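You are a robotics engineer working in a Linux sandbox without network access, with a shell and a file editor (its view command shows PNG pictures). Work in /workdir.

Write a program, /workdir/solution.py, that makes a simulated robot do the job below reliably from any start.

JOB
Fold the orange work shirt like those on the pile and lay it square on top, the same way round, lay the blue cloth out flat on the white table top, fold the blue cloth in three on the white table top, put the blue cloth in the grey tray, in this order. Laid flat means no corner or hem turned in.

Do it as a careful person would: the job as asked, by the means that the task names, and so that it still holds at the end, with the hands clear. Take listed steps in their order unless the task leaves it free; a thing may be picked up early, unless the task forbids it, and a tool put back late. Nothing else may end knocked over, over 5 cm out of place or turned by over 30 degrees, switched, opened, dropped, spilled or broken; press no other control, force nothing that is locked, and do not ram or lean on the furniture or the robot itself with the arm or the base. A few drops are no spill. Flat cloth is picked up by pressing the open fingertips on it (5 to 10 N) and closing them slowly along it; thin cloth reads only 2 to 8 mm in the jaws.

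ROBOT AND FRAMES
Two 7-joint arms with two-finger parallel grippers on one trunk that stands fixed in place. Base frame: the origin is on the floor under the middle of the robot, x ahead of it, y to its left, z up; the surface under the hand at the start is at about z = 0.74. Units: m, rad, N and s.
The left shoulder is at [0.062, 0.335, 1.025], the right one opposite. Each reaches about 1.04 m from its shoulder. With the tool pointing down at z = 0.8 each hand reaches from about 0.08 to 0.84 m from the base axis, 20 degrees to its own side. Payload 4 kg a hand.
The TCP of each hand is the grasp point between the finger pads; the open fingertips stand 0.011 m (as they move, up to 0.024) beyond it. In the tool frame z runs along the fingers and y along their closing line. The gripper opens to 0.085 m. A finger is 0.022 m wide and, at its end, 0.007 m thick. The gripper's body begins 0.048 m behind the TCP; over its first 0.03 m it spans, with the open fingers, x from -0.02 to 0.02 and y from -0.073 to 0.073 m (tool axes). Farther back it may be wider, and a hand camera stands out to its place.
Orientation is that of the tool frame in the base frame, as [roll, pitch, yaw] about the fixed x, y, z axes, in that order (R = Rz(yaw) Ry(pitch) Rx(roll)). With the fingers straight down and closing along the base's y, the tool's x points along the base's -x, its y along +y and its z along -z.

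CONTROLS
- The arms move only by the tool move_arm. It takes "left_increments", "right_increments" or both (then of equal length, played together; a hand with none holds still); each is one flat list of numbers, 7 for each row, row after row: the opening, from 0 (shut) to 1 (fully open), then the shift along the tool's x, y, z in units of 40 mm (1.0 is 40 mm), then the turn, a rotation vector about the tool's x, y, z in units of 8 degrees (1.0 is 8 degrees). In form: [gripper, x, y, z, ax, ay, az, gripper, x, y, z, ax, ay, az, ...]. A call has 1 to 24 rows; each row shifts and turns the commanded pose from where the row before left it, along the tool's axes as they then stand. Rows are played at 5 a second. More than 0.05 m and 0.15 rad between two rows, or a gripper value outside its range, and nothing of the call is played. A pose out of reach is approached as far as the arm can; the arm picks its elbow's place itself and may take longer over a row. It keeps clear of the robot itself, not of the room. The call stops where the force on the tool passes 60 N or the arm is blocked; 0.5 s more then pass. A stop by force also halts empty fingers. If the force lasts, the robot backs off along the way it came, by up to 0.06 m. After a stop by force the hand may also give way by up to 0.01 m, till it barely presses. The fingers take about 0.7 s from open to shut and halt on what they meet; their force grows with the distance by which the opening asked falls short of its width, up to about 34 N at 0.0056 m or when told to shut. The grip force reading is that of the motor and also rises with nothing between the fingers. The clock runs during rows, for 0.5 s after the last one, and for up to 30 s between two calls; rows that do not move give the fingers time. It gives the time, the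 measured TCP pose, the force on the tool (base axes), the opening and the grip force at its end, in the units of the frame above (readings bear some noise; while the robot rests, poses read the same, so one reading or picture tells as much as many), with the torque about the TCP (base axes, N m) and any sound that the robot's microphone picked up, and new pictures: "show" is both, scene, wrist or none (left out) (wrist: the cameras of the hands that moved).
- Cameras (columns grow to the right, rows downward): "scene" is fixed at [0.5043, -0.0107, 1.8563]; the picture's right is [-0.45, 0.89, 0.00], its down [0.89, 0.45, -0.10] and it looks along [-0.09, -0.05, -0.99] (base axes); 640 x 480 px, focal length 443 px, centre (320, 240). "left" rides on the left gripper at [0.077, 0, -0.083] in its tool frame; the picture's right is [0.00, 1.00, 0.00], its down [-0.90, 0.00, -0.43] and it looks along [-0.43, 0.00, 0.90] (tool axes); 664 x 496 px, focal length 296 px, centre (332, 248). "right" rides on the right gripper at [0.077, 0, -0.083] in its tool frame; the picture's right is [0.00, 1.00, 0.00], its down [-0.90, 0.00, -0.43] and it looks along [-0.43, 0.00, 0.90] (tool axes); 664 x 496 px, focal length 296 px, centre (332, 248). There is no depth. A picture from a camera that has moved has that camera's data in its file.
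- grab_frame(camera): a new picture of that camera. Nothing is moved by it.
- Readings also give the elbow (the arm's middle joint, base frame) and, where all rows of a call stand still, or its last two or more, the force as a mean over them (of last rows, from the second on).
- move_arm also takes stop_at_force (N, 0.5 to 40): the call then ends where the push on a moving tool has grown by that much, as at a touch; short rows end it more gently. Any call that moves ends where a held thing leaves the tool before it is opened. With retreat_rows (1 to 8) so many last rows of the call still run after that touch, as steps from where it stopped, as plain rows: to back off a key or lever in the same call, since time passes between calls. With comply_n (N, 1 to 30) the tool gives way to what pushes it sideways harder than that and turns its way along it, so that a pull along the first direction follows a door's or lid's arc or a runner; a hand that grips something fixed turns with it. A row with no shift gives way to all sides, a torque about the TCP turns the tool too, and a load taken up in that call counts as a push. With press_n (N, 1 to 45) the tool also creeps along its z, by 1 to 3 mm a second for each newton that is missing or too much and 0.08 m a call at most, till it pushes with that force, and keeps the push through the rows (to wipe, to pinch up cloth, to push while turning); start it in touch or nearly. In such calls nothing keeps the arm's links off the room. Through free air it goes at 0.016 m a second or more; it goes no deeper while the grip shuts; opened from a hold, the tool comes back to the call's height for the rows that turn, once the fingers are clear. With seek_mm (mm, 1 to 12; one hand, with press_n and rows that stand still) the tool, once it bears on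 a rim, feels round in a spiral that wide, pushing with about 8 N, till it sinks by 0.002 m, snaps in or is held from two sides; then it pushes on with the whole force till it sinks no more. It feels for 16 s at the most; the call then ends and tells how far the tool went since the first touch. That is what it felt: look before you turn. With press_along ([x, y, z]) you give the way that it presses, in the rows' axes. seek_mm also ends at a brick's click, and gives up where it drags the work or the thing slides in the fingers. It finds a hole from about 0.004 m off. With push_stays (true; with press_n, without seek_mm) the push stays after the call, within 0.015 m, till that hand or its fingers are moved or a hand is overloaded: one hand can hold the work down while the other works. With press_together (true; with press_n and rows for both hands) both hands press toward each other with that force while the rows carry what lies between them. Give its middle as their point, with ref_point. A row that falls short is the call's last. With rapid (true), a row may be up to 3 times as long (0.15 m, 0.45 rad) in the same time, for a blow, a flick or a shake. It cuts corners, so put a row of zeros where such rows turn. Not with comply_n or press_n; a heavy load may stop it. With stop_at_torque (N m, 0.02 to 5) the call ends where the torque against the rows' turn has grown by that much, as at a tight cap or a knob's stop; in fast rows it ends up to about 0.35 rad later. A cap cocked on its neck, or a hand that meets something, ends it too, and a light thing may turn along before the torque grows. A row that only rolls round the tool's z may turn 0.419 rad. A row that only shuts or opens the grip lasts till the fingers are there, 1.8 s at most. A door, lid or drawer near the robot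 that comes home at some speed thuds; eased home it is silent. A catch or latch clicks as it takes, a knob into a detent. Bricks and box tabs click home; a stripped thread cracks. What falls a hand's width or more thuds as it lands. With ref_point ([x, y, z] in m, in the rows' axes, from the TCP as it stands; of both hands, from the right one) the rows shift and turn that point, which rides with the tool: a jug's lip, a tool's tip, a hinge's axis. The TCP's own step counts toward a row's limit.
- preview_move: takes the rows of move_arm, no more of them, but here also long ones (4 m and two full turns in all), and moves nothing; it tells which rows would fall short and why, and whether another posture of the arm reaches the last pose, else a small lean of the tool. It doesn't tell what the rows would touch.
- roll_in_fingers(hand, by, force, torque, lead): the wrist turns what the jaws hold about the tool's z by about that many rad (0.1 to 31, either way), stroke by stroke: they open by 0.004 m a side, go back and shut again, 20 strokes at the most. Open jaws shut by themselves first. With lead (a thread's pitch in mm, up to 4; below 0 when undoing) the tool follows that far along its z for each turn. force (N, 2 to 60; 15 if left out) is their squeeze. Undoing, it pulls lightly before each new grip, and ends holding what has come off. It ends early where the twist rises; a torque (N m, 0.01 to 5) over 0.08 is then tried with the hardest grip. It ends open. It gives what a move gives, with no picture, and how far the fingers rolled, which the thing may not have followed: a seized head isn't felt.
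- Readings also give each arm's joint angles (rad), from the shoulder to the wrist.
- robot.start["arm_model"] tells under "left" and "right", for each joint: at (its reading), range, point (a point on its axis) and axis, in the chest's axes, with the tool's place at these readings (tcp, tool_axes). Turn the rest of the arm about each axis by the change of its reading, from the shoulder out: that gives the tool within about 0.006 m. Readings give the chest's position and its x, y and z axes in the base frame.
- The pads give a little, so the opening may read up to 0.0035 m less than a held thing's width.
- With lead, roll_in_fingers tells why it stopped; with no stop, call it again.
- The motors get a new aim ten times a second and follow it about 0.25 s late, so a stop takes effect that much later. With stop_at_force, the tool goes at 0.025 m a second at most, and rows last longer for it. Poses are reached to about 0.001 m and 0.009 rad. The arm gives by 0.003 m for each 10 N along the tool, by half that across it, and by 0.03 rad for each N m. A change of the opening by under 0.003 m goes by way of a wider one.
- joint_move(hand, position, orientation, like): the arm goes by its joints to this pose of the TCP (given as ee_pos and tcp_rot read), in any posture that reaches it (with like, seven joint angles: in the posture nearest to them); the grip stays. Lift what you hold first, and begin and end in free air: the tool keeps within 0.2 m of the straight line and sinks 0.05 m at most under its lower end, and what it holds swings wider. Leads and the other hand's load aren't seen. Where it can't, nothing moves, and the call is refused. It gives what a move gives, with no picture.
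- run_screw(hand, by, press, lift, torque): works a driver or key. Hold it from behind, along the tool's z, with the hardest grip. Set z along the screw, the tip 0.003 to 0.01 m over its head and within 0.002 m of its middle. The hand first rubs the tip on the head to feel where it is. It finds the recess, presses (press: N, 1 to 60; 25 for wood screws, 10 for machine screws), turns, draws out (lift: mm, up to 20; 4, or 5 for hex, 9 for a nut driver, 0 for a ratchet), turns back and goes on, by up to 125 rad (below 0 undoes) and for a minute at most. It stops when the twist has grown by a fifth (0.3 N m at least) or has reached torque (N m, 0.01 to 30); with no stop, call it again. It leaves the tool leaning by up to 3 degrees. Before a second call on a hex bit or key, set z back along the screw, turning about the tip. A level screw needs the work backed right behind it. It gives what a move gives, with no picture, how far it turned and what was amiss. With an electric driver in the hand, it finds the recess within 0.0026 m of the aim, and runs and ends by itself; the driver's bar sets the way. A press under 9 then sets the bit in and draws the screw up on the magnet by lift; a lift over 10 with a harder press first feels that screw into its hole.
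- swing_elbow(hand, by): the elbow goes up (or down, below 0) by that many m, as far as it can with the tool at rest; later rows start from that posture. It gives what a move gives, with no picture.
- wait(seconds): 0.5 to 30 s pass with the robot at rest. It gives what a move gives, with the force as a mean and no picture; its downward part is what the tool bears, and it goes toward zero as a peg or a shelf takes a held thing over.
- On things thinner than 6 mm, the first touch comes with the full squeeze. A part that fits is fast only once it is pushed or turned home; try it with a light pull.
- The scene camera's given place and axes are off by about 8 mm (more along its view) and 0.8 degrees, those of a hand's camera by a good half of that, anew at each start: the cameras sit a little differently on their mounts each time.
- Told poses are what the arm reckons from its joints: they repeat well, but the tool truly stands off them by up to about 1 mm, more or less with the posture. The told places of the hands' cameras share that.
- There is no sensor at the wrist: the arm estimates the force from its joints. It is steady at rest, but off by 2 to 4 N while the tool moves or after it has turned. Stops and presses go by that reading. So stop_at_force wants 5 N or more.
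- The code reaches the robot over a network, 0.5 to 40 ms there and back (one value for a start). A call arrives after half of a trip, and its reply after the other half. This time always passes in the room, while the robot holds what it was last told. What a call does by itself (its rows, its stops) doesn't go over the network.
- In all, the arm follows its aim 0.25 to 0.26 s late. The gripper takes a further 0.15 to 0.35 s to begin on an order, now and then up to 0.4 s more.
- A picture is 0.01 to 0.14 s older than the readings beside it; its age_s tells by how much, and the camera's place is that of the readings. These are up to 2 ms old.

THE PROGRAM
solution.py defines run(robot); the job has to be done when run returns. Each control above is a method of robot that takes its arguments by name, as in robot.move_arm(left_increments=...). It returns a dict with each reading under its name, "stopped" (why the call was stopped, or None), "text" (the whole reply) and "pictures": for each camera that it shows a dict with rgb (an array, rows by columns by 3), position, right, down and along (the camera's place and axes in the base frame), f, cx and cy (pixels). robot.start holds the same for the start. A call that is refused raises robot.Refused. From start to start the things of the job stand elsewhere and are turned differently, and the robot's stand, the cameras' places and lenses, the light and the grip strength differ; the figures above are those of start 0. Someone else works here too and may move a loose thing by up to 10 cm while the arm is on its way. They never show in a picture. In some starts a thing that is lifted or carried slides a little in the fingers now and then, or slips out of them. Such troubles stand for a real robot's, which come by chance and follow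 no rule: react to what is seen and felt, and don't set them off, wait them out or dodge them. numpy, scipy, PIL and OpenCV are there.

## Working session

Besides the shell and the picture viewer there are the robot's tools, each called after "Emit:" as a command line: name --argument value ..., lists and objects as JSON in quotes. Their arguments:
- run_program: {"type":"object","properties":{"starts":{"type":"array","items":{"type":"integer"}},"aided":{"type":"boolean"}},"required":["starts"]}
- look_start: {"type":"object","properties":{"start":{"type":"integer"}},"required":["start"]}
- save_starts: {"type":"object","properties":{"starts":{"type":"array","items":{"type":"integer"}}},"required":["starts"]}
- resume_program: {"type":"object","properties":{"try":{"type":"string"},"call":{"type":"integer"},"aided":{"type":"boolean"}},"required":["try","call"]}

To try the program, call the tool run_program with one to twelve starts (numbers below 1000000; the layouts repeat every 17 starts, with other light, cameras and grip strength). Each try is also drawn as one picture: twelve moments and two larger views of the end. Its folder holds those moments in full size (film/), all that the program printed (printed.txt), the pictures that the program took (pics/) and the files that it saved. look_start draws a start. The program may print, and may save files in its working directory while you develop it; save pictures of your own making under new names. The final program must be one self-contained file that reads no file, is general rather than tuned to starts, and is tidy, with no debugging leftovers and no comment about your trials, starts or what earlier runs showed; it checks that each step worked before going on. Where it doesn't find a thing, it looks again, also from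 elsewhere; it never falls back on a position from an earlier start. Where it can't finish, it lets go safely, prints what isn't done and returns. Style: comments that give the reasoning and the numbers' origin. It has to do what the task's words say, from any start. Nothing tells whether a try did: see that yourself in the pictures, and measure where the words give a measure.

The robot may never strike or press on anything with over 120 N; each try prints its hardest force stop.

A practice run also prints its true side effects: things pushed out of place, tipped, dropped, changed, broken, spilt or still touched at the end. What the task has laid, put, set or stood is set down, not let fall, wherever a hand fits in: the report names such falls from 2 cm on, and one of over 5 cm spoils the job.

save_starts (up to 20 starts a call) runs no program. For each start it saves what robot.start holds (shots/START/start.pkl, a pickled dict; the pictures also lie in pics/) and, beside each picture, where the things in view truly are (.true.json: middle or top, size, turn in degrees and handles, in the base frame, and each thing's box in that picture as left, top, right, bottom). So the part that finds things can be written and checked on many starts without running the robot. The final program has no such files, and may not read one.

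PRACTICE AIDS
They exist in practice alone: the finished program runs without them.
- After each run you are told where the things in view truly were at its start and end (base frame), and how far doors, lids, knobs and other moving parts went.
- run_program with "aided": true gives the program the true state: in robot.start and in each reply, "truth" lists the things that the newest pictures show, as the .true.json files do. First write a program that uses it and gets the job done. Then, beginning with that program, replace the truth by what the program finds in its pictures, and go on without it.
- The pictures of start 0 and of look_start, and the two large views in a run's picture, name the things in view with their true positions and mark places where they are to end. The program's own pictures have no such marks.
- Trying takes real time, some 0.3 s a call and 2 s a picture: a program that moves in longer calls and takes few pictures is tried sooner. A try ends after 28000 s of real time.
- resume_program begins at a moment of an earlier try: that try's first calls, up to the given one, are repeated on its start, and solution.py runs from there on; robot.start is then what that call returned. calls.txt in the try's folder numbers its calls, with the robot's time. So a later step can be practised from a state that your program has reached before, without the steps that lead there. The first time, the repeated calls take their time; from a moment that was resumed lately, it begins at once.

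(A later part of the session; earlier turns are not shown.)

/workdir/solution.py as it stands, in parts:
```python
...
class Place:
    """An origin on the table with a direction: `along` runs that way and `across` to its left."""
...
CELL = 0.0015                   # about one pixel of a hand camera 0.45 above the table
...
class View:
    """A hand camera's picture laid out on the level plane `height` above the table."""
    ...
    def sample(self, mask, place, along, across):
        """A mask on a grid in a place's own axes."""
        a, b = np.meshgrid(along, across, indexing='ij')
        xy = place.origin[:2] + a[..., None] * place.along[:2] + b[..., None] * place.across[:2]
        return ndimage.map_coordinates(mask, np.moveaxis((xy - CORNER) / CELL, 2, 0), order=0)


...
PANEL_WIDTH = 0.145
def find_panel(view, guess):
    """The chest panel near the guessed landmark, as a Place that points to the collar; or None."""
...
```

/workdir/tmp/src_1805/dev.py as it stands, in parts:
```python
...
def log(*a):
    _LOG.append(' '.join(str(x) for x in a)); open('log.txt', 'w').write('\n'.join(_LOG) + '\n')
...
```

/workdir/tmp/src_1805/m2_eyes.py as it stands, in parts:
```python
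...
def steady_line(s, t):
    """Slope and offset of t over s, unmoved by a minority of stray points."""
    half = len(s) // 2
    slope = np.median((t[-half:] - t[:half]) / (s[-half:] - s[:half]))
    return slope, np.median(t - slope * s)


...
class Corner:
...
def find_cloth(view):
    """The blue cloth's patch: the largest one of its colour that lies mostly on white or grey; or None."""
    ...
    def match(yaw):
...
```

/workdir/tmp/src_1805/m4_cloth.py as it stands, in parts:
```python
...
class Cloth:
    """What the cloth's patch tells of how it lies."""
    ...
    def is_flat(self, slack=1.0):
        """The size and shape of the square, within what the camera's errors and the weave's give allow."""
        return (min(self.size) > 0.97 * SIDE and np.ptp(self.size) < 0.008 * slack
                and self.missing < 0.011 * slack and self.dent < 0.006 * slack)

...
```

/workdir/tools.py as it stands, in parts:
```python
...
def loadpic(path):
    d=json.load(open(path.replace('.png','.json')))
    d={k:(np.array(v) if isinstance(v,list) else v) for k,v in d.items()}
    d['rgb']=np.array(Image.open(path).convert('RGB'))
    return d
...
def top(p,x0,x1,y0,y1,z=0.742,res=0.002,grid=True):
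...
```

View /workdir/tmp/m.jpg

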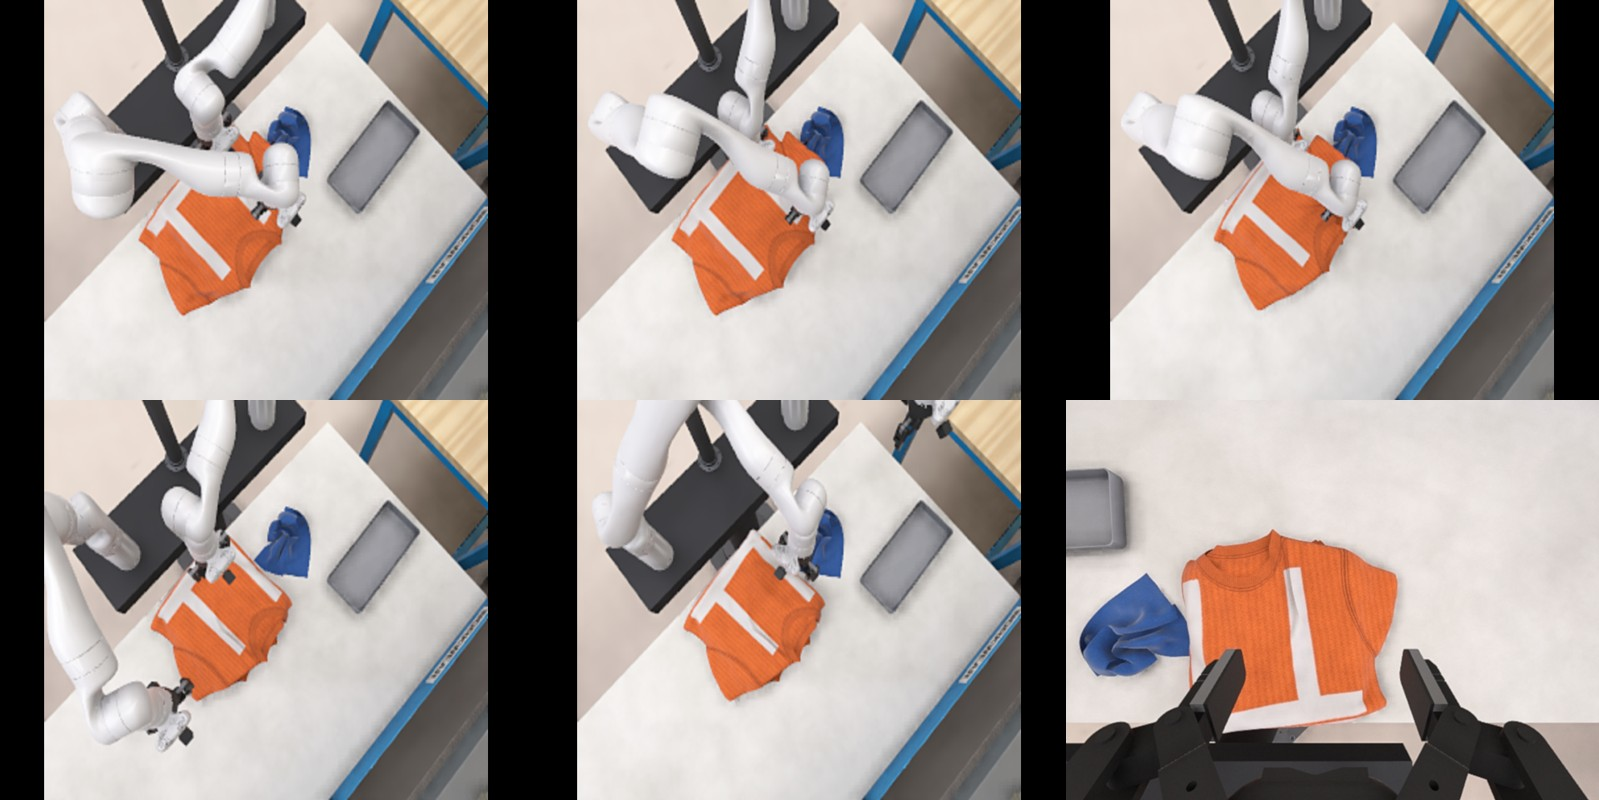

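```bash
cd /workdir && cat src/m2_eyes.py; cat tools.py | head -40
```

```text
# ---------------------------------------------------------------- seeing

CELL = 0.0015                   # about one pixel of a hand camera 0.45 above the table
CORNER = np.array([0.1, -1.2])  # the map covers all that the hands can reach
MAP_SHAPE = (700, 1300)


def cells_to_xy(cells):
    return CORNER + CELL * np.asarray(cells, float)


def disc(radius):
    size = 2 * int(round(radius / CELL)) + 1
    return cv2.getStructuringElement(cv2.MORPH_ELLIPSE, (size, size))


def patches(mask, least):
    """The connected parts of a mask with at least that area, largest first."""
    labels, _ = ndimage.label(mask)
    areas = np.bincount(labels.ravel())[1:] * CELL ** 2
    return [labels == k + 1 for k in np.argsort(-areas) if areas[k] >= least]


def spread_of(mask):
    """The places of a mask's cells."""
    return cells_to_xy(np.argwhere(mask))


class View:
    """A hand camera's picture laid out on the level plane `height` above the table."""

    def __init__(self, picture, height=0.002):
        rgb = cv2.GaussianBlur(picture['rgb'].astype(np.float32), (0, 0), 0.7)
        # The table is the commonest bright, pale thing in any picture: it gives the light's colour.
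        value = rgb.mean(2)
        pale = np.ptp(rgb, axis=2) < 0.25 * value
        bright = pale & (value >= np.percentile(value[pale] if pale.any() else value, 60))
        rgb /= np.median(rgb[bright], axis=0) if bright.any() else 200.0

        rows, columns = np.ogrid[:MAP_SHAPE[0], :MAP_SHAPE[1]]
        offset = point(CORNER, height) - np.asarray(picture['position'])
        right, down, depth = ((offset @ axis + CELL * (rows * axis[0] + columns * axis[1])).astype(np.float32)
                              for axis in (np.asarray(picture[key]) for key in ('right', 'down', 'along')))
        right, down = right / np.maximum(depth, 0.01), down / np.maximum(depth, 0.01)
        u, v = picture['cx'] + picture['f'] * right - 0.5, picture['cy'] + picture['f'] * down - 0.5
        self.rgb = cv2.remap(rgb, u.astype(np.float32), v.astype(np.float32), cv2.INTER_LINEAR)
        self.value = self.rgb.mean(2)
        # The gripper is the only black thing in the lower part of its own camera's picture.
        gripper = cv2.dilate(((down > 0.15) & (self.rgb.max(2) < 0.3)).astype(np.uint8), disc(0.005)) > 0
        inside = (u > 1) & (u < rgb.shape[1] - 2) & (v > 1) & (v < rgb.shape[0] - 2) & (depth > 0.05)
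        self.seen = inside & ~gripper

        # Red less blue, over the sum, is about 0.4 on the shirt, -0.3 on the cloth and under 0.1 on
        # table, tray and floor. The blue of the furniture is greener: its green lies nearer its blue.
        red, green, blue = np.moveaxis(self.rgb, 2, 0)
        warmth = (red - blue) / (3 * self.value + 0.05)
        self.orange = inside & (warmth > 0.2) & (red > 1.25 * green)
        self.blue = inside & (warmth < -0.11) & (green - red < 0.56 * (blue - red))
        self.pale = self.seen & (np.abs(warmth) < 0.08)

    def sample(self, mask, place, along, across):
        """A mask on a grid in a place's own axes."""
        a, b = np.meshgrid(along, across, indexing='ij')
        xy = place.origin[:2] + a[..., None] * place.along[:2] + b[..., None] * place.across[:2]
        return ndimage.map_coordinates(mask, np.moveaxis((xy - CORNER) / CELL, 2, 0), order=0)


def steady_line(s, t):
    """Slope and offset of t over s, unmoved by a minority of stray points."""
    half = len(s) // 2
    slope = np.median((t[-half:] - t[:half]) / (s[-half:] - s[:half]))
    return slope, np.median(t - slope * s)


# Both the loose shirt and those on the pile show an orange chest panel, 0.145 wide, between two
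# white braces and above a white band. The middle of its lower edge is their landmark.
PANEL_WIDTH = 0.145


def find_panel(view, guess):
    """The chest panel near the guessed landmark, as a Place that points to the collar; or None."""
    along, across = np.arange(-0.15, 0.3, CELL), np.arange(-0.22, 0.22, CELL)
    for _ in range(2):
        orange = view.sample(view.orange, guess, along, across)
        pale = view.sample(view.pale, guess, along, across)
        middles = []
        for row, s in enumerate(along):
            edges = np.flatnonzero(np.diff(np.r_[0, orange[row], 0]))
            for first, last in zip(edges[::2], edges[1::2]):
                framed = 8 <= first and last < len(across) - 8 and pale[row, first - 8] and pale[row, last + 7]
                if framed and abs((last - first) * CELL - PANEL_WIDTH) < 0.025:
                    middles.append((s, (across[first] + across[last - 1]) / 2))
        if len(middles) * CELL < 0.08:
            return None
        s, t = np.array(middles).T
        slope, offset = steady_line(s, t)
        s = s[np.abs(t - slope * s - offset) < 0.01]
        if len(s) * CELL < 0.08:
            return None
        # From well inside the panel, go down the shirt to where the band begins.
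        inside = np.searchsorted(along, np.percentile(s, 25))
        columns = np.abs(across - offset - slope * along[inside]) < 0.05
        lower = along[inside] - CELL * np.median(np.argmin(orange[inside::-1, columns], axis=0))
        guess = Place(guess.at(lower, offset + slope * lower), guess.yaw + np.arctan(slope))
    return guess


def outline_of(mask):
    """A patch's outline as points 1 mm apart, anticlockwise seen from above."""
    contours, _ = cv2.findContours(mask.astype(np.uint8), cv2.RETR_EXTERNAL, cv2.CHAIN_APPROX_NONE)
    line = cells_to_xy(max(contours, key=len)[:, 0, ::-1])
    line = ndimage.gaussian_filter1d(line, 1.2, axis=0, mode='wrap')
    if cv2.contourArea(line.astype(np.float32), oriented=True) < 0:
        line = line[::-1]
    line = np.vstack([line, line[:1]])
    length = np.r_[0, np.cumsum(np.linalg.norm(np.diff(line, axis=0), axis=1))]
    steps = np.arange(0, length[-1], 0.001)
    return np.column_stack([np.interp(steps, length, line[:, k]) for k in (0, 1)])


class Corner:
    """A point where an outline turns outward, with the directions of the edges after and before it."""

    def __init__(self, outline, index):
        fits = []
        for side in (1, -1):
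            run = outline[(index + side * np.arange(6, 32)) % len(outline)]
            middle = run.mean(0)
            _, spreads, axes = np.linalg.svd(run - middle)
            fits.append((middle, axes[0] * np.sign(axes[0] @ (run[-1] - run[0])), spreads[1] / np.sqrt(len(run))))
        (p, after, bow_after), (q, before, bow_before) = fits
        self.after, self.before = np.r_[after, 0], np.r_[before, 0]
        self.inward = unit(self.after + self.before)
        self.angle = np.arccos(np.clip(after @ before, -1, 1))
        meet = p + after * np.linalg.lstsq(np.column_stack([after, -before]), q - p, rcond=None)[0][0]
        blunt = np.linalg.norm(meet - outline[index])
        self.tip = point(meet if blunt < 0.006 else outline[index])
        # How far the shorter of its two edges runs straight.
        rays = [Place(self.tip, bearing(edge)).local(outline).T for edge in (after, before)]
        self.straight = 0.001 * min(np.sum((along > 0) & (np.abs(across) < 0.1 * along + 0.003)) for along, across in rays)
        # A cut corner is square and sharp with straight edges; a fold's is none of these. Under 2 is a sure one.
        self.doubt = abs(self.angle - QUARTER) / 0.25 + blunt / 0.003 + (bow_after + bow_before) / 0.002


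def find_corners(outline):
    ahead, behind = np.roll(outline, -20, axis=0) - outline, np.roll(outline, 20, axis=0) - outline
    opening = np.arctan2(ahead[:, 0] * behind[:, 1] - ahead[:, 1] * behind[:, 0], (ahead * behind).sum(1)) % (2 * np.pi)
    sharpest = (opening == ndimage.minimum_filter1d(opening, 41, mode='wrap')) & (opening < 2.3)
    return [Corner(outline, index) for index in np.flatnonzero(sharpest)]


def find_cloth(view):
    """The blue cloth's patch: the largest one of its colour that lies mostly on white or grey; or None."""
    blue = cv2.morphologyEx(view.blue.astype(np.uint8), cv2.MORPH_CLOSE, disc(0.003))
    for patch in patches(cv2.morphologyEx(blue, cv2.MORPH_OPEN, disc(0.002)), 0.004):
        patch = ndimage.binary_fill_holes(patch)
        ring = (cv2.dilate(patch.astype(np.uint8), disc(0.02)) > 0) & ~patch & view.seen
        if ring.any() and np.mean(view.pale[ring] & (view.value[ring] > 0.25)) > 0.5:
            return patch
    return None


TRAY_SIZE, TRAY_HEIGHT = (0.33, 0.15), 0.035    # outside, measured in the pictures
TRAY_SHOWS = 0.09               # the match below is 0.12 to 0.25 on the tray, 0.07 at most on the cloth, 0 on the table


def find_tray(pictures, xy, radius):
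    """The tray's Place (along its length) within that radius of xy, and how well it shows.

    It may stand at the very edge of the table, against a grey floor, so its outline is matched as a
    whole: grey just inside the rim, white just outside it.
    """
    shrink = 3
    shades, foreign, count = 0.0, 0.0, 0.0
    for picture in pictures:
        view = View(picture, TRAY_HEIGHT)
        neutral = view.pale & (view.value > 0.3)
        shades = shades + neutral * (np.clip(view.value, 0.6, 0.95) - 0.78)
        foreign = foreign + (view.seen & ~neutral & ~view.blue)
        count = count + (view.seen & ~view.blue)
    shades, foreign = (cv2.resize((layer / np.maximum(count, 1)).astype(np.float32), None, fx=1 / shrink,
                                  fy=1 / shrink, interpolation=cv2.INTER_AREA) for layer in (shades, foreign))
    grid = np.moveaxis(np.mgrid[-48:49, -48:49], 0, 2) * CELL * shrink

    middles = cells_to_xy(shrink * np.moveaxis(np.indices(shades.shape), 0, 2) + (shrink - 1) / 2)
    near = np.linalg.norm(middles - np.asarray(xy)[:2], axis=2) < radius

    def match(yaw):
        outside = (np.abs(Place((0, 0), yaw).local(grid)) - np.array(TRAY_SIZE) / 2).max(2)
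        white = np.clip(1 - np.abs(outside - 0.008) / 0.01, 0, 1)
        grey = np.clip(1 - np.abs(outside + 0.008) / 0.01, 0, 1)
        floor = (outside < 0) / np.sum(outside < 0)
        score = (cv2.filter2D(shades, -1, white / white.sum() - grey / grey.sum(), borderType=cv2.BORDER_CONSTANT)
                 - 0.3 * cv2.filter2D(foreign, -1, floor, borderType=cv2.BORDER_CONSTANT))
        cell = np.unravel_index(np.argmax(np.where(near, score, -1)), score.shape)
        return float(score[cell]), yaw, cell

    _, rough, _ = max(match(yaw) for yaw in np.radians(np.arange(0, 180, 6)))
    score, yaw, cell = max(match(rough + by) for by in np.radians(np.arange(-4, 5)))
    return Place(middles[cell], yaw), score


import numpy as np, cv2, pickle, json, os
from PIL import Image
def loadpic(path):
    d=json.load(open(path.replace('.png','.json')))
    d={k:(np.array(v) if isinstance(v,list) else v) for k,v in d.items()}
    d['rgb']=np.array(Image.open(path).convert('RGB'))
    return d
def start(i): return pickle.load(open(f'/workdir/shots/{i}/start.pkl','rb'))
def project(p,P):
    d=np.asarray(P)-p['position']
    z=d@p['along']
    return np.stack([p['cx']+p['f']*(d@p['right'])/z,p['cy']+p['f']*(d@p['down'])/z],-1),z
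def top(p,x0,x1,y0,y1,z=0.742,res=0.002,grid=True):
    xs=np.arange(x1,x0,-res); ys=np.arange(y1,y0,-res)
    X,Y=np.meshgrid(xs,ys,indexing='ij')
    uv,zz=project(p,np.stack([X,Y,np.full_like(X,z)],-1))
    uv[zz<0.01]=-10
    im=cv2.remap(p['rgb'],uv[...,0].astype('f4')-.5,uv[...,1].astype('f4')-.5,cv2.INTER_CUBIC)[:,:,::-1].copy()
    if grid:
        for x in np.arange(np.ceil(x0*10)/10,x1,0.1):
            r=int(round((x1-x)/res)); cv2.putText(im,f'{x:.1f}',(0,r),0,0.4,(0,160,0),1)
            for y in np.arange(np.ceil(y0*10)/10,y1,0.1):
                c=int(round((y1-y)/res)); cv2.drawMarker(im,(c,r),(0,160,0),0,5)
        for y in np.arange(np.ceil(y0*10)/10,y1,0.1):
            c=int(round((y1-y)/res)); cv2.putText(im,f'{y:.1f}',(c,10),0,0.4,(0,160,0),1)
    return im
```

```bash
cd /workdir && cat > t_p.py <<'E'
import sys, numpy as np, cv2
import solution as S
from tools import *
d='runs/085_start213/pics/'
pile=S.Place((0.286,-0.194),0)
ims=[]
for n,h in (('028',0.039),('041',0.047),('064',0.055),('066',0.055)):
    p=loadpic(d+n+'_right.png'); v=S.View(p,h)
    pl=S.find_panel(v,pile)
    print(n,p['position'],None if pl is None else (pl.origin.round(3),np.degrees(pl.yaw)))
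    if n=='066':
        pl=S.find_panel(v,S.Place((0.348,-0.291),0)); print(None if pl is None else (pl.origin.round(3),np.degrees(pl.yaw)))
    ims.append(top(p,0.15,0.75,-0.65,0.2,z=0.74+h,res=0.0013))
cv2.imwrite('tmp/m.jpg',np.vstack([np.hstack(ims[:2]),np.hstack(ims[2:])]))
E
python t_p.py
```

```text
028 [ 0.4306 -0.2018  1.2208] (array([ 0.283, -0.202,  0.74 ]), np.float64(3.01278750418334))
041 [ 0.4258 -0.194   1.2196] (array([ 0.304, -0.219,  0.74 ]), np.float64(5.2623953995951185))
064 [ 0.4243 -0.1941  1.2208] (array([ 0.294, -0.15 ,  0.74 ]), np.float64(5.923938551018561))
066 [ 0.488  -0.291   1.2198] (array([ 0.3  , -0.146,  0.74 ]), np.float64(4.376715035786258))
(array([ 0.32 , -0.317,  0.74 ]), np.float64(-1.742078025590905))
```

View /workdir/tmp/m.jpg

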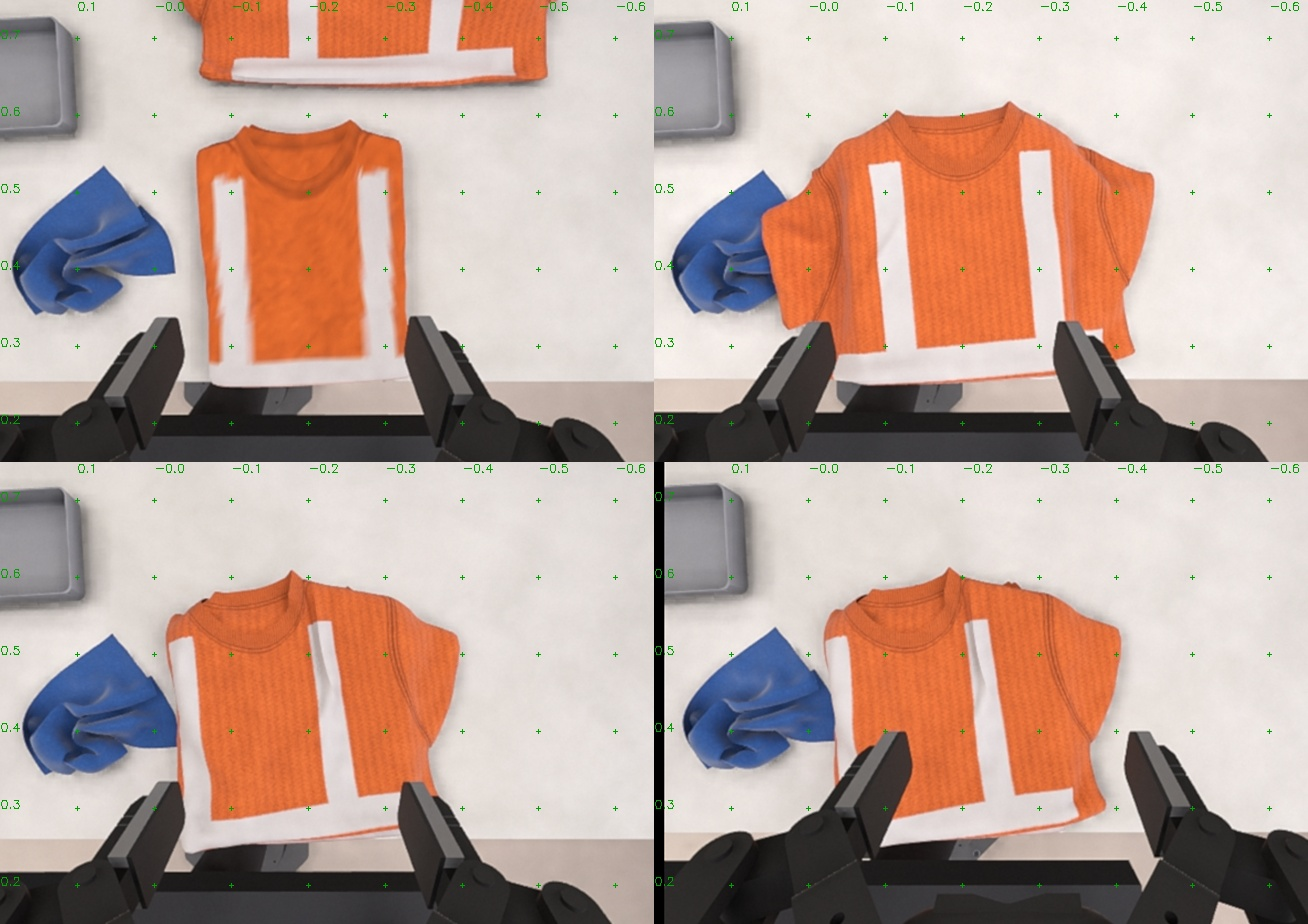

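```bash
cd /workdir && cat > t_p.py <<'E'
import sys, numpy as np, cv2
import solution as S
from solution import *
from tools import *
d='runs/085_start213/pics/'
pile=S.find_panel(S.View(loadpic(d+'028_right.png'),0.039),S.Place((0.286,-0.194),0))
v=S.View(loadpic(d+'064_right.png'),0.055)
print(S.find_panel(v,pile))
guess=pile
along, across = np.arange(-0.15, 0.3, CELL), np.arange(-0.22, 0.22, CELL)
orange = v.sample(v.orange, guess, along, across); pale = v.sample(v.pale, guess, along, across)
middles=[]
for row, s in enumerate(along):
    edges = np.flatnonzero(np.diff(np.r_[0, orange[row], 0]))
    for first, last in zip(edges[::2], edges[1::2]):
        framed = 8 <= first and last < len(across) - 8 and pale[row, first - 8] and pale[row, last + 7]
        if framed and abs((last - first) * CELL - PANEL_WIDTH) < 0.025:
            middles.append((s, (across[first] + across[last - 1]) / 2,(last - first) * CELL))
print(np.round(middles,3)[::5])
E
python t_p.py; grep -h "locate" runs/0[67]*/log.txt | head -5; grep -l "locate" runs/*/log.txt | wc -l
```

```text
None
[[ 0.021  0.063  0.129]
 [ 0.03   0.051  0.15 ]
 [ 0.038  0.052  0.148]
 [ 0.045  0.052  0.147]
 [ 0.053  0.052  0.147]
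 [ 0.06   0.052  0.146]
 [ 0.068  0.053  0.146]
 [ 0.075  0.054  0.147]
 [ 0.083  0.056  0.148]
 [ 0.09   0.055  0.15 ]
 [ 0.098  0.057  0.15 ]
 [ 0.105  0.058  0.152]
 [ 0.113  0.058  0.154]
 [ 0.117 -0.117  0.12 ]
 [ 0.12   0.058  0.152]
 [ 0.125 -0.119  0.126]
 [ 0.128  0.058  0.153]
 [ 0.132 -0.119  0.129]
 [ 0.135  0.059  0.152]
 [ 0.14  -0.121  0.134]
 [ 0.143  0.059  0.154]
 [ 0.147 -0.122  0.136]
 [ 0.15   0.058  0.153]
 [ 0.155 -0.122  0.14 ]
 [ 0.158  0.058  0.153]
 [ 0.162 -0.122  0.143]
 [ 0.165  0.059  0.152]
 [ 0.17  -0.124  0.146]
 [ 0.173  0.059  0.152]
 [ 0.177 -0.125  0.147]
 [ 0.18   0.06   0.15 ]
 [ 0.185 -0.125  0.15 ]
 [ 0.188  0.06   0.15 ]
 [ 0.192 -0.125  0.154]
 [ 0.195  0.061  0.15 ]
 [ 0.2   -0.125  0.154]
 [ 0.203  0.06   0.15 ]
 [ 0.207 -0.126  0.156]
 [ 0.21   0.061  0.15 ]
 [ 0.215 -0.125  0.158]
 [ 0.218  0.062  0.148]
 [ 0.222 -0.125  0.16 ]
 [ 0.225  0.062  0.148]
 [ 0.23  -0.124  0.158]
 [ 0.233  0.062  0.148]
 [ 0.237 -0.118  0.148]
 [ 0.24   0.064  0.148]
 [ 0.245 -0.109  0.13 ]
 [ 0.249 -0.103  0.122]]
[19s c5] locate (P(0.622,-0.168,0.0),0.004,0.080,the shirt) -> (P(0.642,-0.153,0.0),.)
[56s c13] locate (P(0.282,-0.592,0.0),0.039,0.140,the pile) -> (P(0.289,-0.593,1.5),.)
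[70s c18] locate (P(0.289,-0.200,0.0),0.039,0.140,the pile) -> (P(0.280,-0.214,2.9),.)
[104s c27] locate (P(0.280,-0.214,2.9),0.047,0.140,the shirt) -> (P(0.279,-0.229,3.6),.)
[132s c34] locate (P(0.280,-0.214,2.9),0.051,0.140,the shirt) -> (P(0.285,-0.170,3.3),.)
35
```

```bash
cd /workdir && cp solution.py tmp/old_solution.py && python - <<'E'
p='src/m2_eyes.py'; s=open(p).read()
old=s[s.index("                if framed and abs((last - first) * CELL - PANEL_WIDTH) < 0.025:"):s.index("        slope, offset = steady_line(s, t)")]
new='''                fit = 1 - abs((last - first) * CELL - PANEL_WIDTH) / 0.025
                if framed and fit > 0:
                    middles.append((s, (across[first] + across[last - 1]) / 2, fit))
        if len(middles) * CELL < 0.08:
            return None
        # A sleeve between a brace and the white table can be as wide, but not so evenly nor for so long.
        s, t, fit = np.array(middles).T
        in_line = np.abs(t[:, None] - t) < 0.05
        s, t = np.array([s, t])[:, in_line[np.argmax(in_line @ fit)]]
'''
s=s.replace(old,new); open(p,'w').write(s)
E
./build.sh final && cat > t_p2.py <<'E'
import sys, re, glob, numpy as np, importlib.util
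import solution as N
sp=importlib.util.spec_from_file_location('O','tmp/old_solution.py'); O=importlib.util.module_from_spec(sp); sp.loader.exec_module(O)
from tools import *
n=0;worst=0
for lg in sorted(glob.glob('runs/0[4-8]*/log.txt')):
    last=None
    for l in open(lg):
        m=re.match(r'\s+(v\d+) ',l)
        if m: last=m.group(1)
        m=re.search(r'locate \(P\(([-\d.]+),([-\d.]+),([-\d.]+)\),([\d.]+),.*-> \(P\(([-\d.]+),([-\d.]+),([-\d.]+)\)',l)
        if m and last:
            x,y,a,h,X,Y,A=map(float,m.groups())
            try: p=loadpic(lg.replace('log.txt',last+'.png'))
            except Exception as e: continue
            v=N.View(p,h); n+=1
            for dx,dy in ((0,0),(0.06,-0.1),(0.06,0.1)):
                g=N.Place((x+dx,y+dy),np.radians(a))
                o,w=O.find_panel(v,g),N.find_panel(v,g)
                f=lambda q: None if q is None else round(float(np.hypot(q.origin[0]-X,q.origin[1]-Y)),3)
                if (f(o) is None)!=(f(w) is None) or (f(w) is not None and (f(w)>0.02 or abs(f(o)-f(w))>0.003)): print(lg[5:-8],last,h,(dx,dy),'old',f(o),'new',f(w))
print(n)
d='runs/085_start213/pics/'
for k in ('064','066'):
    v=N.View(loadpic(d+k+'_right.png'),0.055)
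    for g in ((0.283,-0.202),(0.348,-0.291)):
        w=N.find_panel(v,N.Place(g,0.0526)); print(k,g,None if w is None else w.origin.round(3))
E
time python t_p2.py
```

```text
064_start18 v07 0.051 (0.06, -0.1) old 0.171 new 0.171
064_start20 v07 0.051 (0.06, -0.1) old 0.185 new 0.185
064_start21 v07 0.051 (0.06, -0.1) old 0.19 new 0.19
064_start24 v07 0.051 (0.06, -0.1) old 0.171 new 0.171
065_start100 v07 0.055 (0.06, -0.1) old 0.17 new 0.17
065_start101 v07 0.055 (0.06, -0.1) old 0.167 new 0.165
065_start102 v07 0.055 (0.06, -0.1) old 0.173 new 0.17
065_start103 v07 0.055 (0.06, -0.1) old 0.169 new 0.169
066_start102 v02 0.055 (0.06, -0.1) old 0.17 new 0.169
067_start102 v02 0.055 (0.06, -0.1) old 0.166 new 0.166
068_start106 v07 0.055 (0.06, -0.1) old 0.175 new 0.175
068_start108 v07 0.055 (0.06, -0.1) old 0.194 new 0.194
068_start109 v07 0.055 (0.06, -0.1) old 0.176 new 0.175
069_start101 v07 0.055 (0.06, -0.1) old 0.166 new 0.166
069_start103 v07 0.055 (0.06, -0.1) old 0.18 new 0.18
069_start108 v07 0.055 (0.06, -0.1) old 0.175 new 0.175
069_start109 v07 0.055 (0.06, -0.1) old 0.2 new 0.2
077_start104 v07 0.055 (0.06, -0.1) old 0.168 new 0.168
077_start113 v07 0.055 (0.06, -0.1) old 0.182 new 0.182
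077_start116 v08 0.055 (0.06, -0.1) old 0.176 new 0.175
077_start122 v07 0.055 (0.06, -0.1) old 0.164 new 0.166
082_start11 v07 0.055 (0.06, -0.1) old 0.181 new 0.181
082_start13 v07 0.055 (0.06, -0.1) old 0.167 new 0.167
082_start14 v07 0.055 (0.06, -0.1) old 0.16 new 0.159
082_start2 v07 0.055 (0.06, -0.1) old 0.19 new 0.19
153
064 (0.283, -0.202) [ 0.294 -0.151  0.74 ]
064 (0.348, -0.291) [ 0.322 -0.316  0.74 ]
066 (0.283, -0.202) [ 0.299 -0.144  0.74 ]
066 (0.348, -0.291) [ 0.323 -0.32   0.74 ]
real	0m39.275s
user	0m37.529s
sys	0m0.389s
```

```bash
cd /workdir && cat runs/085_start214/printed.txt; ls runs/085_start214/pics | grep png | tr '\n' ' '; echo;  ls runs/085_start216/pics | grep png | tr '\n' ' '; echo; sed -n 55,200p runs/085_start214/calls.txt | tr '\n' ';'; cat views.py | head -40
```

```text
Trying again: stopped in row 8 (left hand): the held thing left the tool; the commanded pose is now the measured one
Trying again: stopped in row 3 (left hand): the held thing left the tool; the commanded pose is now the measured one
Trying again: stopped in row 3 (left hand): the held thing left the tool; the commanded pose is now the measured one
Not done: the cloth is not folded in the tray (three tries have failed).
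000_left.png 000_right.png 000_scene.png 005_right.png 007_right.png 019_right.png 027_right.png 028_right.png 041_right.png 063_right.png 065_right.png 079_right.png 087_right.png 104_right.png 106_left.png 108_left.png 110_left.png 118_right.png 124_right.png 126_right.png 132_right.png 144_right.png 152_right.png 158_right.png 163_right.png 172_right.png 183_right.png 190_right.png 
000_left.png 000_right.png 000_scene.png 005_right.png 007_right.png 020_right.png 028_right.png 029_right.png 042_right.png 061_right.png 072_right.png 080_right.png 096_right.png 098_left.png 100_left.png 103_left.png 111_right.png 113_right.png 120_right.png 127_right.png 140_right.png 143_left.png 150_left.png 152_right.png 166_left.png 167_right.png 178_left.png 180_left.png 184_left.png 192_left.png 
55 204.9 s move_arm;56 210.1 s move_arm;57 210.1 s grab_frame;58 214.2 s move_arm;59 217.5 s move_arm;60 219.6 s move_arm;61 224.3 s move_arm;62 228.3 s move_arm;63 228.3 s grab_frame;64 232.2 s move_arm;65 235.3 s move_arm;66 238.2 s move_arm;67 242.0 s move_arm;68 246.1 s move_arm;69 248.7 s move_arm;70 251.4 s move_arm;71 253.2 s move_arm;72 255.3 s move_arm;73 257.0 s move_arm;74 259.2 s move_arm;75 261.5 s move_arm;76 270.0 s joint_move;77 270.1 s grab_frame;78 272.4 s move_arm;79 272.4 s grab_frame;80 274.3 s move_arm;81 274.4 s grab_frame;82 276.6 s move_arm;83 276.7 s grab_frame;84 279.8 s move_arm;85 284.7 s move_arm;86 286.5 s move_arm;87 289.8 s move_arm;88 292.9 s move_arm;89 296.5 s move_arm;90 296.5 s grab_frame;91 299.4 s move_arm;92 301.1 s move_arm;93 303.6 s move_arm;94 306.6 s move_arm;95 306.6 s grab_frame;96 308.3 s move_arm;97 308.4 s grab_frame;98 312.5 s move_arm;99 314.3 s move_arm;100 316.6 s move_arm;101 319.8 s move_arm;102 319.8 s grab_frame;103 324.9 s move_arm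;104 328.2 s move_arm;105 331.5 s move_arm;106 333.5 s move_arm;107 336.6 s move_arm;108 338.7 s move_arm;109 341.3 s move_arm;110 342.8 s move_arm;111 344.7 s move_arm;112 348.5 s move_arm;113 348.5 s grab_frame;114 353.1 s move_arm;115 356.4 s move_arm;116 360.8 s move_arm;117 365.1 s move_arm;118 368.4 s move_arm;119 372.5 s move_arm;120 372.5 s grab_frame;121 375.7 s move_arm;122 377.4 s move_arm;123 379.3 s move_arm;124 382.4 s move_arm;125 382.4 s grab_frame;126 385.3 s move_arm;127 387.0 s move_arm;128 388.6 s move_arm;129 391.1 s move_arm;130 391.1 s grab_frame;131 395.6 s move_arm;132 398.9 s move_arm;133 400.0 s move_arm;134 401.0 s move_arm;135 402.5 s move_arm;136 403.6 s move_arm;137 408.1 s move_arm;138 408.1 s grab_frame;139 413.3 s move_arm;140 416.6 s move_arm;141 420.7 s move_arm;142 423.2 s move_arm;143 426.8 s move_arm;144 431.5 s move_arm;145 435.9 s move_arm;146 439.3 s move_arm;147 443.4 s move_arm;148 443.5 s grab_frame;149 446.5 s move_arm;150 450.2 s move_arm;151 452.0 s move_arm;152 453.1 s move_arm;153 457.6 s move_arm;154 457.6 s grab_frame;155 462.3 s move_arm;156 465.6 s move_arm;157 466.7 s move_arm;158 468.3 s move_arm;159 469.8 s move_arm;160 471.1 s move_arm;161 472.0 s move_arm;162 472.8 s move_arm;# views.py cols half res file[:x:y] ... : rectified crops round the blue cloth (or round x,y)
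import sys,numpy as np,cv2
from tools import *
g={}; exec(open('/workdir/src/m1_arms.py').read()+open('/workdir/src/m2_eyes.py').read(),g)
cols=int(sys.argv[1]); half=float(sys.argv[2]); res=float(sys.argv[3]); ims=[]
for a in sys.argv[4:]:
    p=a.split(':'); r,s,v=p[0].split('/'); f=f'/workdir/runs/{r}_start{s}/{v}.png'; n=int(round(2*half/res))
    try: pic=loadpic(f)
    except Exception: ims.append(np.zeros((n,n,3),'u1')); continue
    if len(p)>2: c=np.array([float(p[1]),float(p[2])])
    else:
        m=g['find_cloth'](g['View'](pic)); cells=g['spread_of'](m) if m is not None else np.array([[.5,0]]); c=(cells.min(0)+cells.max(0))/2
    c=np.round(c,2)
    im=top(pic,c[0]-half,c[0]+half,c[1]-half,c[1]+half,z=float(p[3]) if len(p)>3 else 0.742,res=res); im=cv2.resize(im,(n,n))
    cv2.putText(im,p[0],(30,28),0,0.45,(0,0,255),1); ims.append(im)
while len(ims)%cols: ims.append(np.zeros_like(ims[0]))
cv2.imwrite('/workdir/tmp/m.jpg',np.vstack([np.hstack(ims[i:i+cols]) for i in range(0,len(ims),cols)]),[1,88])
```

```bash
cd /workdir && sed -i 's/np.arange(-0.22, 0.22, CELL)/np.arange(-0.3, 0.3, CELL)/' src/m2_eyes.py && ./build.sh final && python t_p2.py; python views.py 4 0.2 0.001 085/214/pics/132_right 2>&1 | tail -1; python - <<'E'
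import numpy as np, cv2, solution as S
from tools import *
ims=[]
for r,ns in (('214',('132_right','144_right','152_right','163_right','172_right','183_right','190_right')),('216',('140_right','143_left','150_left','152_right','166_left','167_right','178_left','180_left'))):
  for n in ns:
    p=loadpic(f'runs/085_start{r}/pics/{n}.png'); m=S.find_cloth(S.View(p))
    if m is None: print(r,n,None); continue
    c=S.Cloth(m); print(r,n,c.place.origin.round(3),round(np.degrees(c.place.yaw),1),np.round(c.size,3),round(c.share,3),round(c.missing,3),round(c.dent,3),c.is_flat(),p['position'])
    x,y=np.round(c.place.origin[:2],2); im=cv2.resize(top(p,x-.2,x+.2,y-.2,y+.2,res=0.001),(390,390)); cv2.putText(im,r+n,(30,28),0,0.5,(0,0,255),1); ims.append(im)
while len(ims)%4: ims.append(ims[0]*0)
cv2.imwrite('tmp/m.jpg',np.vstack([np.hstack(ims[i:i+4]) for i in range(0,len(ims),4)]),[1,88])
E
```

```text
064_start18 v07 0.051 (0.06, -0.1) old 0.171 new 0.001
064_start20 v07 0.051 (0.06, -0.1) old 0.185 new 0.002
064_start21 v07 0.051 (0.06, -0.1) old 0.19 new 0.001
064_start24 v07 0.051 (0.06, -0.1) old 0.171 new 0.0
065_start100 v07 0.055 (0.06, -0.1) old 0.17 new 0.001
065_start101 v07 0.055 (0.06, -0.1) old 0.167 new 0.001
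065_start102 v07 0.055 (0.06, -0.1) old 0.173 new 0.001
065_start103 v07 0.055 (0.06, -0.1) old 0.169 new 0.001
066_start102 v02 0.055 (0.06, -0.1) old 0.17 new 0.001
067_start102 v02 0.055 (0.06, -0.1) old 0.166 new 0.001
068_start106 v07 0.055 (0.06, -0.1) old 0.175 new 0.001
068_start108 v07 0.055 (0.06, -0.1) old 0.194 new 0.001
068_start109 v07 0.055 (0.06, -0.1) old 0.176 new 0.0
069_start101 v07 0.055 (0.06, -0.1) old 0.166 new 0.001
069_start103 v07 0.055 (0.06, -0.1) old 0.18 new 0.002
069_start108 v07 0.055 (0.06, -0.1) old 0.175 new 0.001
069_start109 v07 0.055 (0.06, -0.1) old 0.2 new 0.001
077_start104 v07 0.055 (0.06, -0.1) old 0.168 new 0.001
077_start113 v07 0.055 (0.06, -0.1) old 0.182 new 0.0
077_start116 v08 0.055 (0.06, -0.1) old 0.176 new 0.001
077_start122 v07 0.055 (0.06, -0.1) old 0.164 new 0.001
082_start11 v07 0.055 (0.06, -0.1) old 0.181 new 0.001
082_start13 v07 0.055 (0.06, -0.1) old 0.167 new 0.001
082_start14 v07 0.055 (0.06, -0.1) old 0.16 new 0.0
082_start2 v07 0.055 (0.06, -0.1) old 0.19 new 0.001
153
064 (0.283, -0.202) [ 0.294 -0.151  0.74 ]
064 (0.348, -0.291) [ 0.294 -0.15   0.74 ]
066 (0.283, -0.202) [ 0.3   -0.146  0.74 ]
066 (0.348, -0.291) [ 0.3   -0.146  0.74 ]
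ValueError: too many values to unpack (expected 3)
214 132_right [ 0.465 -0.17   0.74 ] 18.4 [0.27  0.269] 1.06 0.009 0.002 True [ 0.4041 -0.189   1.1532]
214 144_right [ 0.419 -0.196  0.74 ] 18.0 [0.168 0.276] 0.632 0.015 0.006 False [ 0.4249 -0.1688  1.1598]
214 152_right [ 0.466 -0.178  0.74 ] -2.2 [0.271 0.257] 0.984 0.022 0.024 False [ 0.4327 -0.1709  1.1582]
214 163_right [ 0.504 -0.198  0.74 ] -18.0 [0.27  0.271] 1.073 0.007 0.003 True [ 0.4803 -0.1883  1.155 ]
214 172_right [ 0.494 -0.202  0.74 ] -18.6 [0.271 0.25 ] 0.942 0.013 0.008 False [ 0.4641 -0.1988  1.1592]
214 183_right [ 0.478 -0.163  0.74 ] -2.6 [0.269 0.271] 1.05 0.013 0.008 False [ 0.4325 -0.1714  1.1574]
214 190_right [ 0.53  -0.119  0.74 ] 2.8 [0.271 0.269] 1.062 0.007 0.003 True [ 0.4844 -0.1427  1.1584]
216 140_right [ 0.362 -0.029  0.74 ] 10.6 [0.097 0.276] 0.381 0.01 0.003 False [ 0.4075 -0.0156  1.1607]
216 143_left [ 0.394 -0.102  0.74 ] 9.1 [0.057 0.115] 0.072 0.023 0.005 False [0.6323 0.2688 1.191 ]
216 150_left [ 0.372 -0.096  0.74 ] 9.6 [0.098 0.136] 0.153 0.046 0.004 False [0.5818 0.2442 1.1905]
216 152_right [ 0.364 -0.029  0.74 ] 10.3 [0.096 0.277] 0.375 0.01 0.003 False [ 0.3207 -0.0335  1.159 ]
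216 166_left [0.488 0.238 0.74 ] 4.2 [0.384 0.059] 0.162 0.009 0.025 False [0.7999 0.2827 0.961 ]
216 167_right [0.461 0.293 0.74 ] -3.7 [0.114 0.417] 0.375 0.023 0.031 False [0.6096 0.2229 0.9601]
216 178_left [0.62  0.249 0.74 ] -2.5 [0.099 0.276] 0.378 0.012 0.005 False [0.5877 0.2543 1.1553]
216 180_left [0.619 0.251 0.74 ] -1.2 [0.099 0.274] 0.376 0.013 0.005 False [0.5783 0.2516 1.1906]
```

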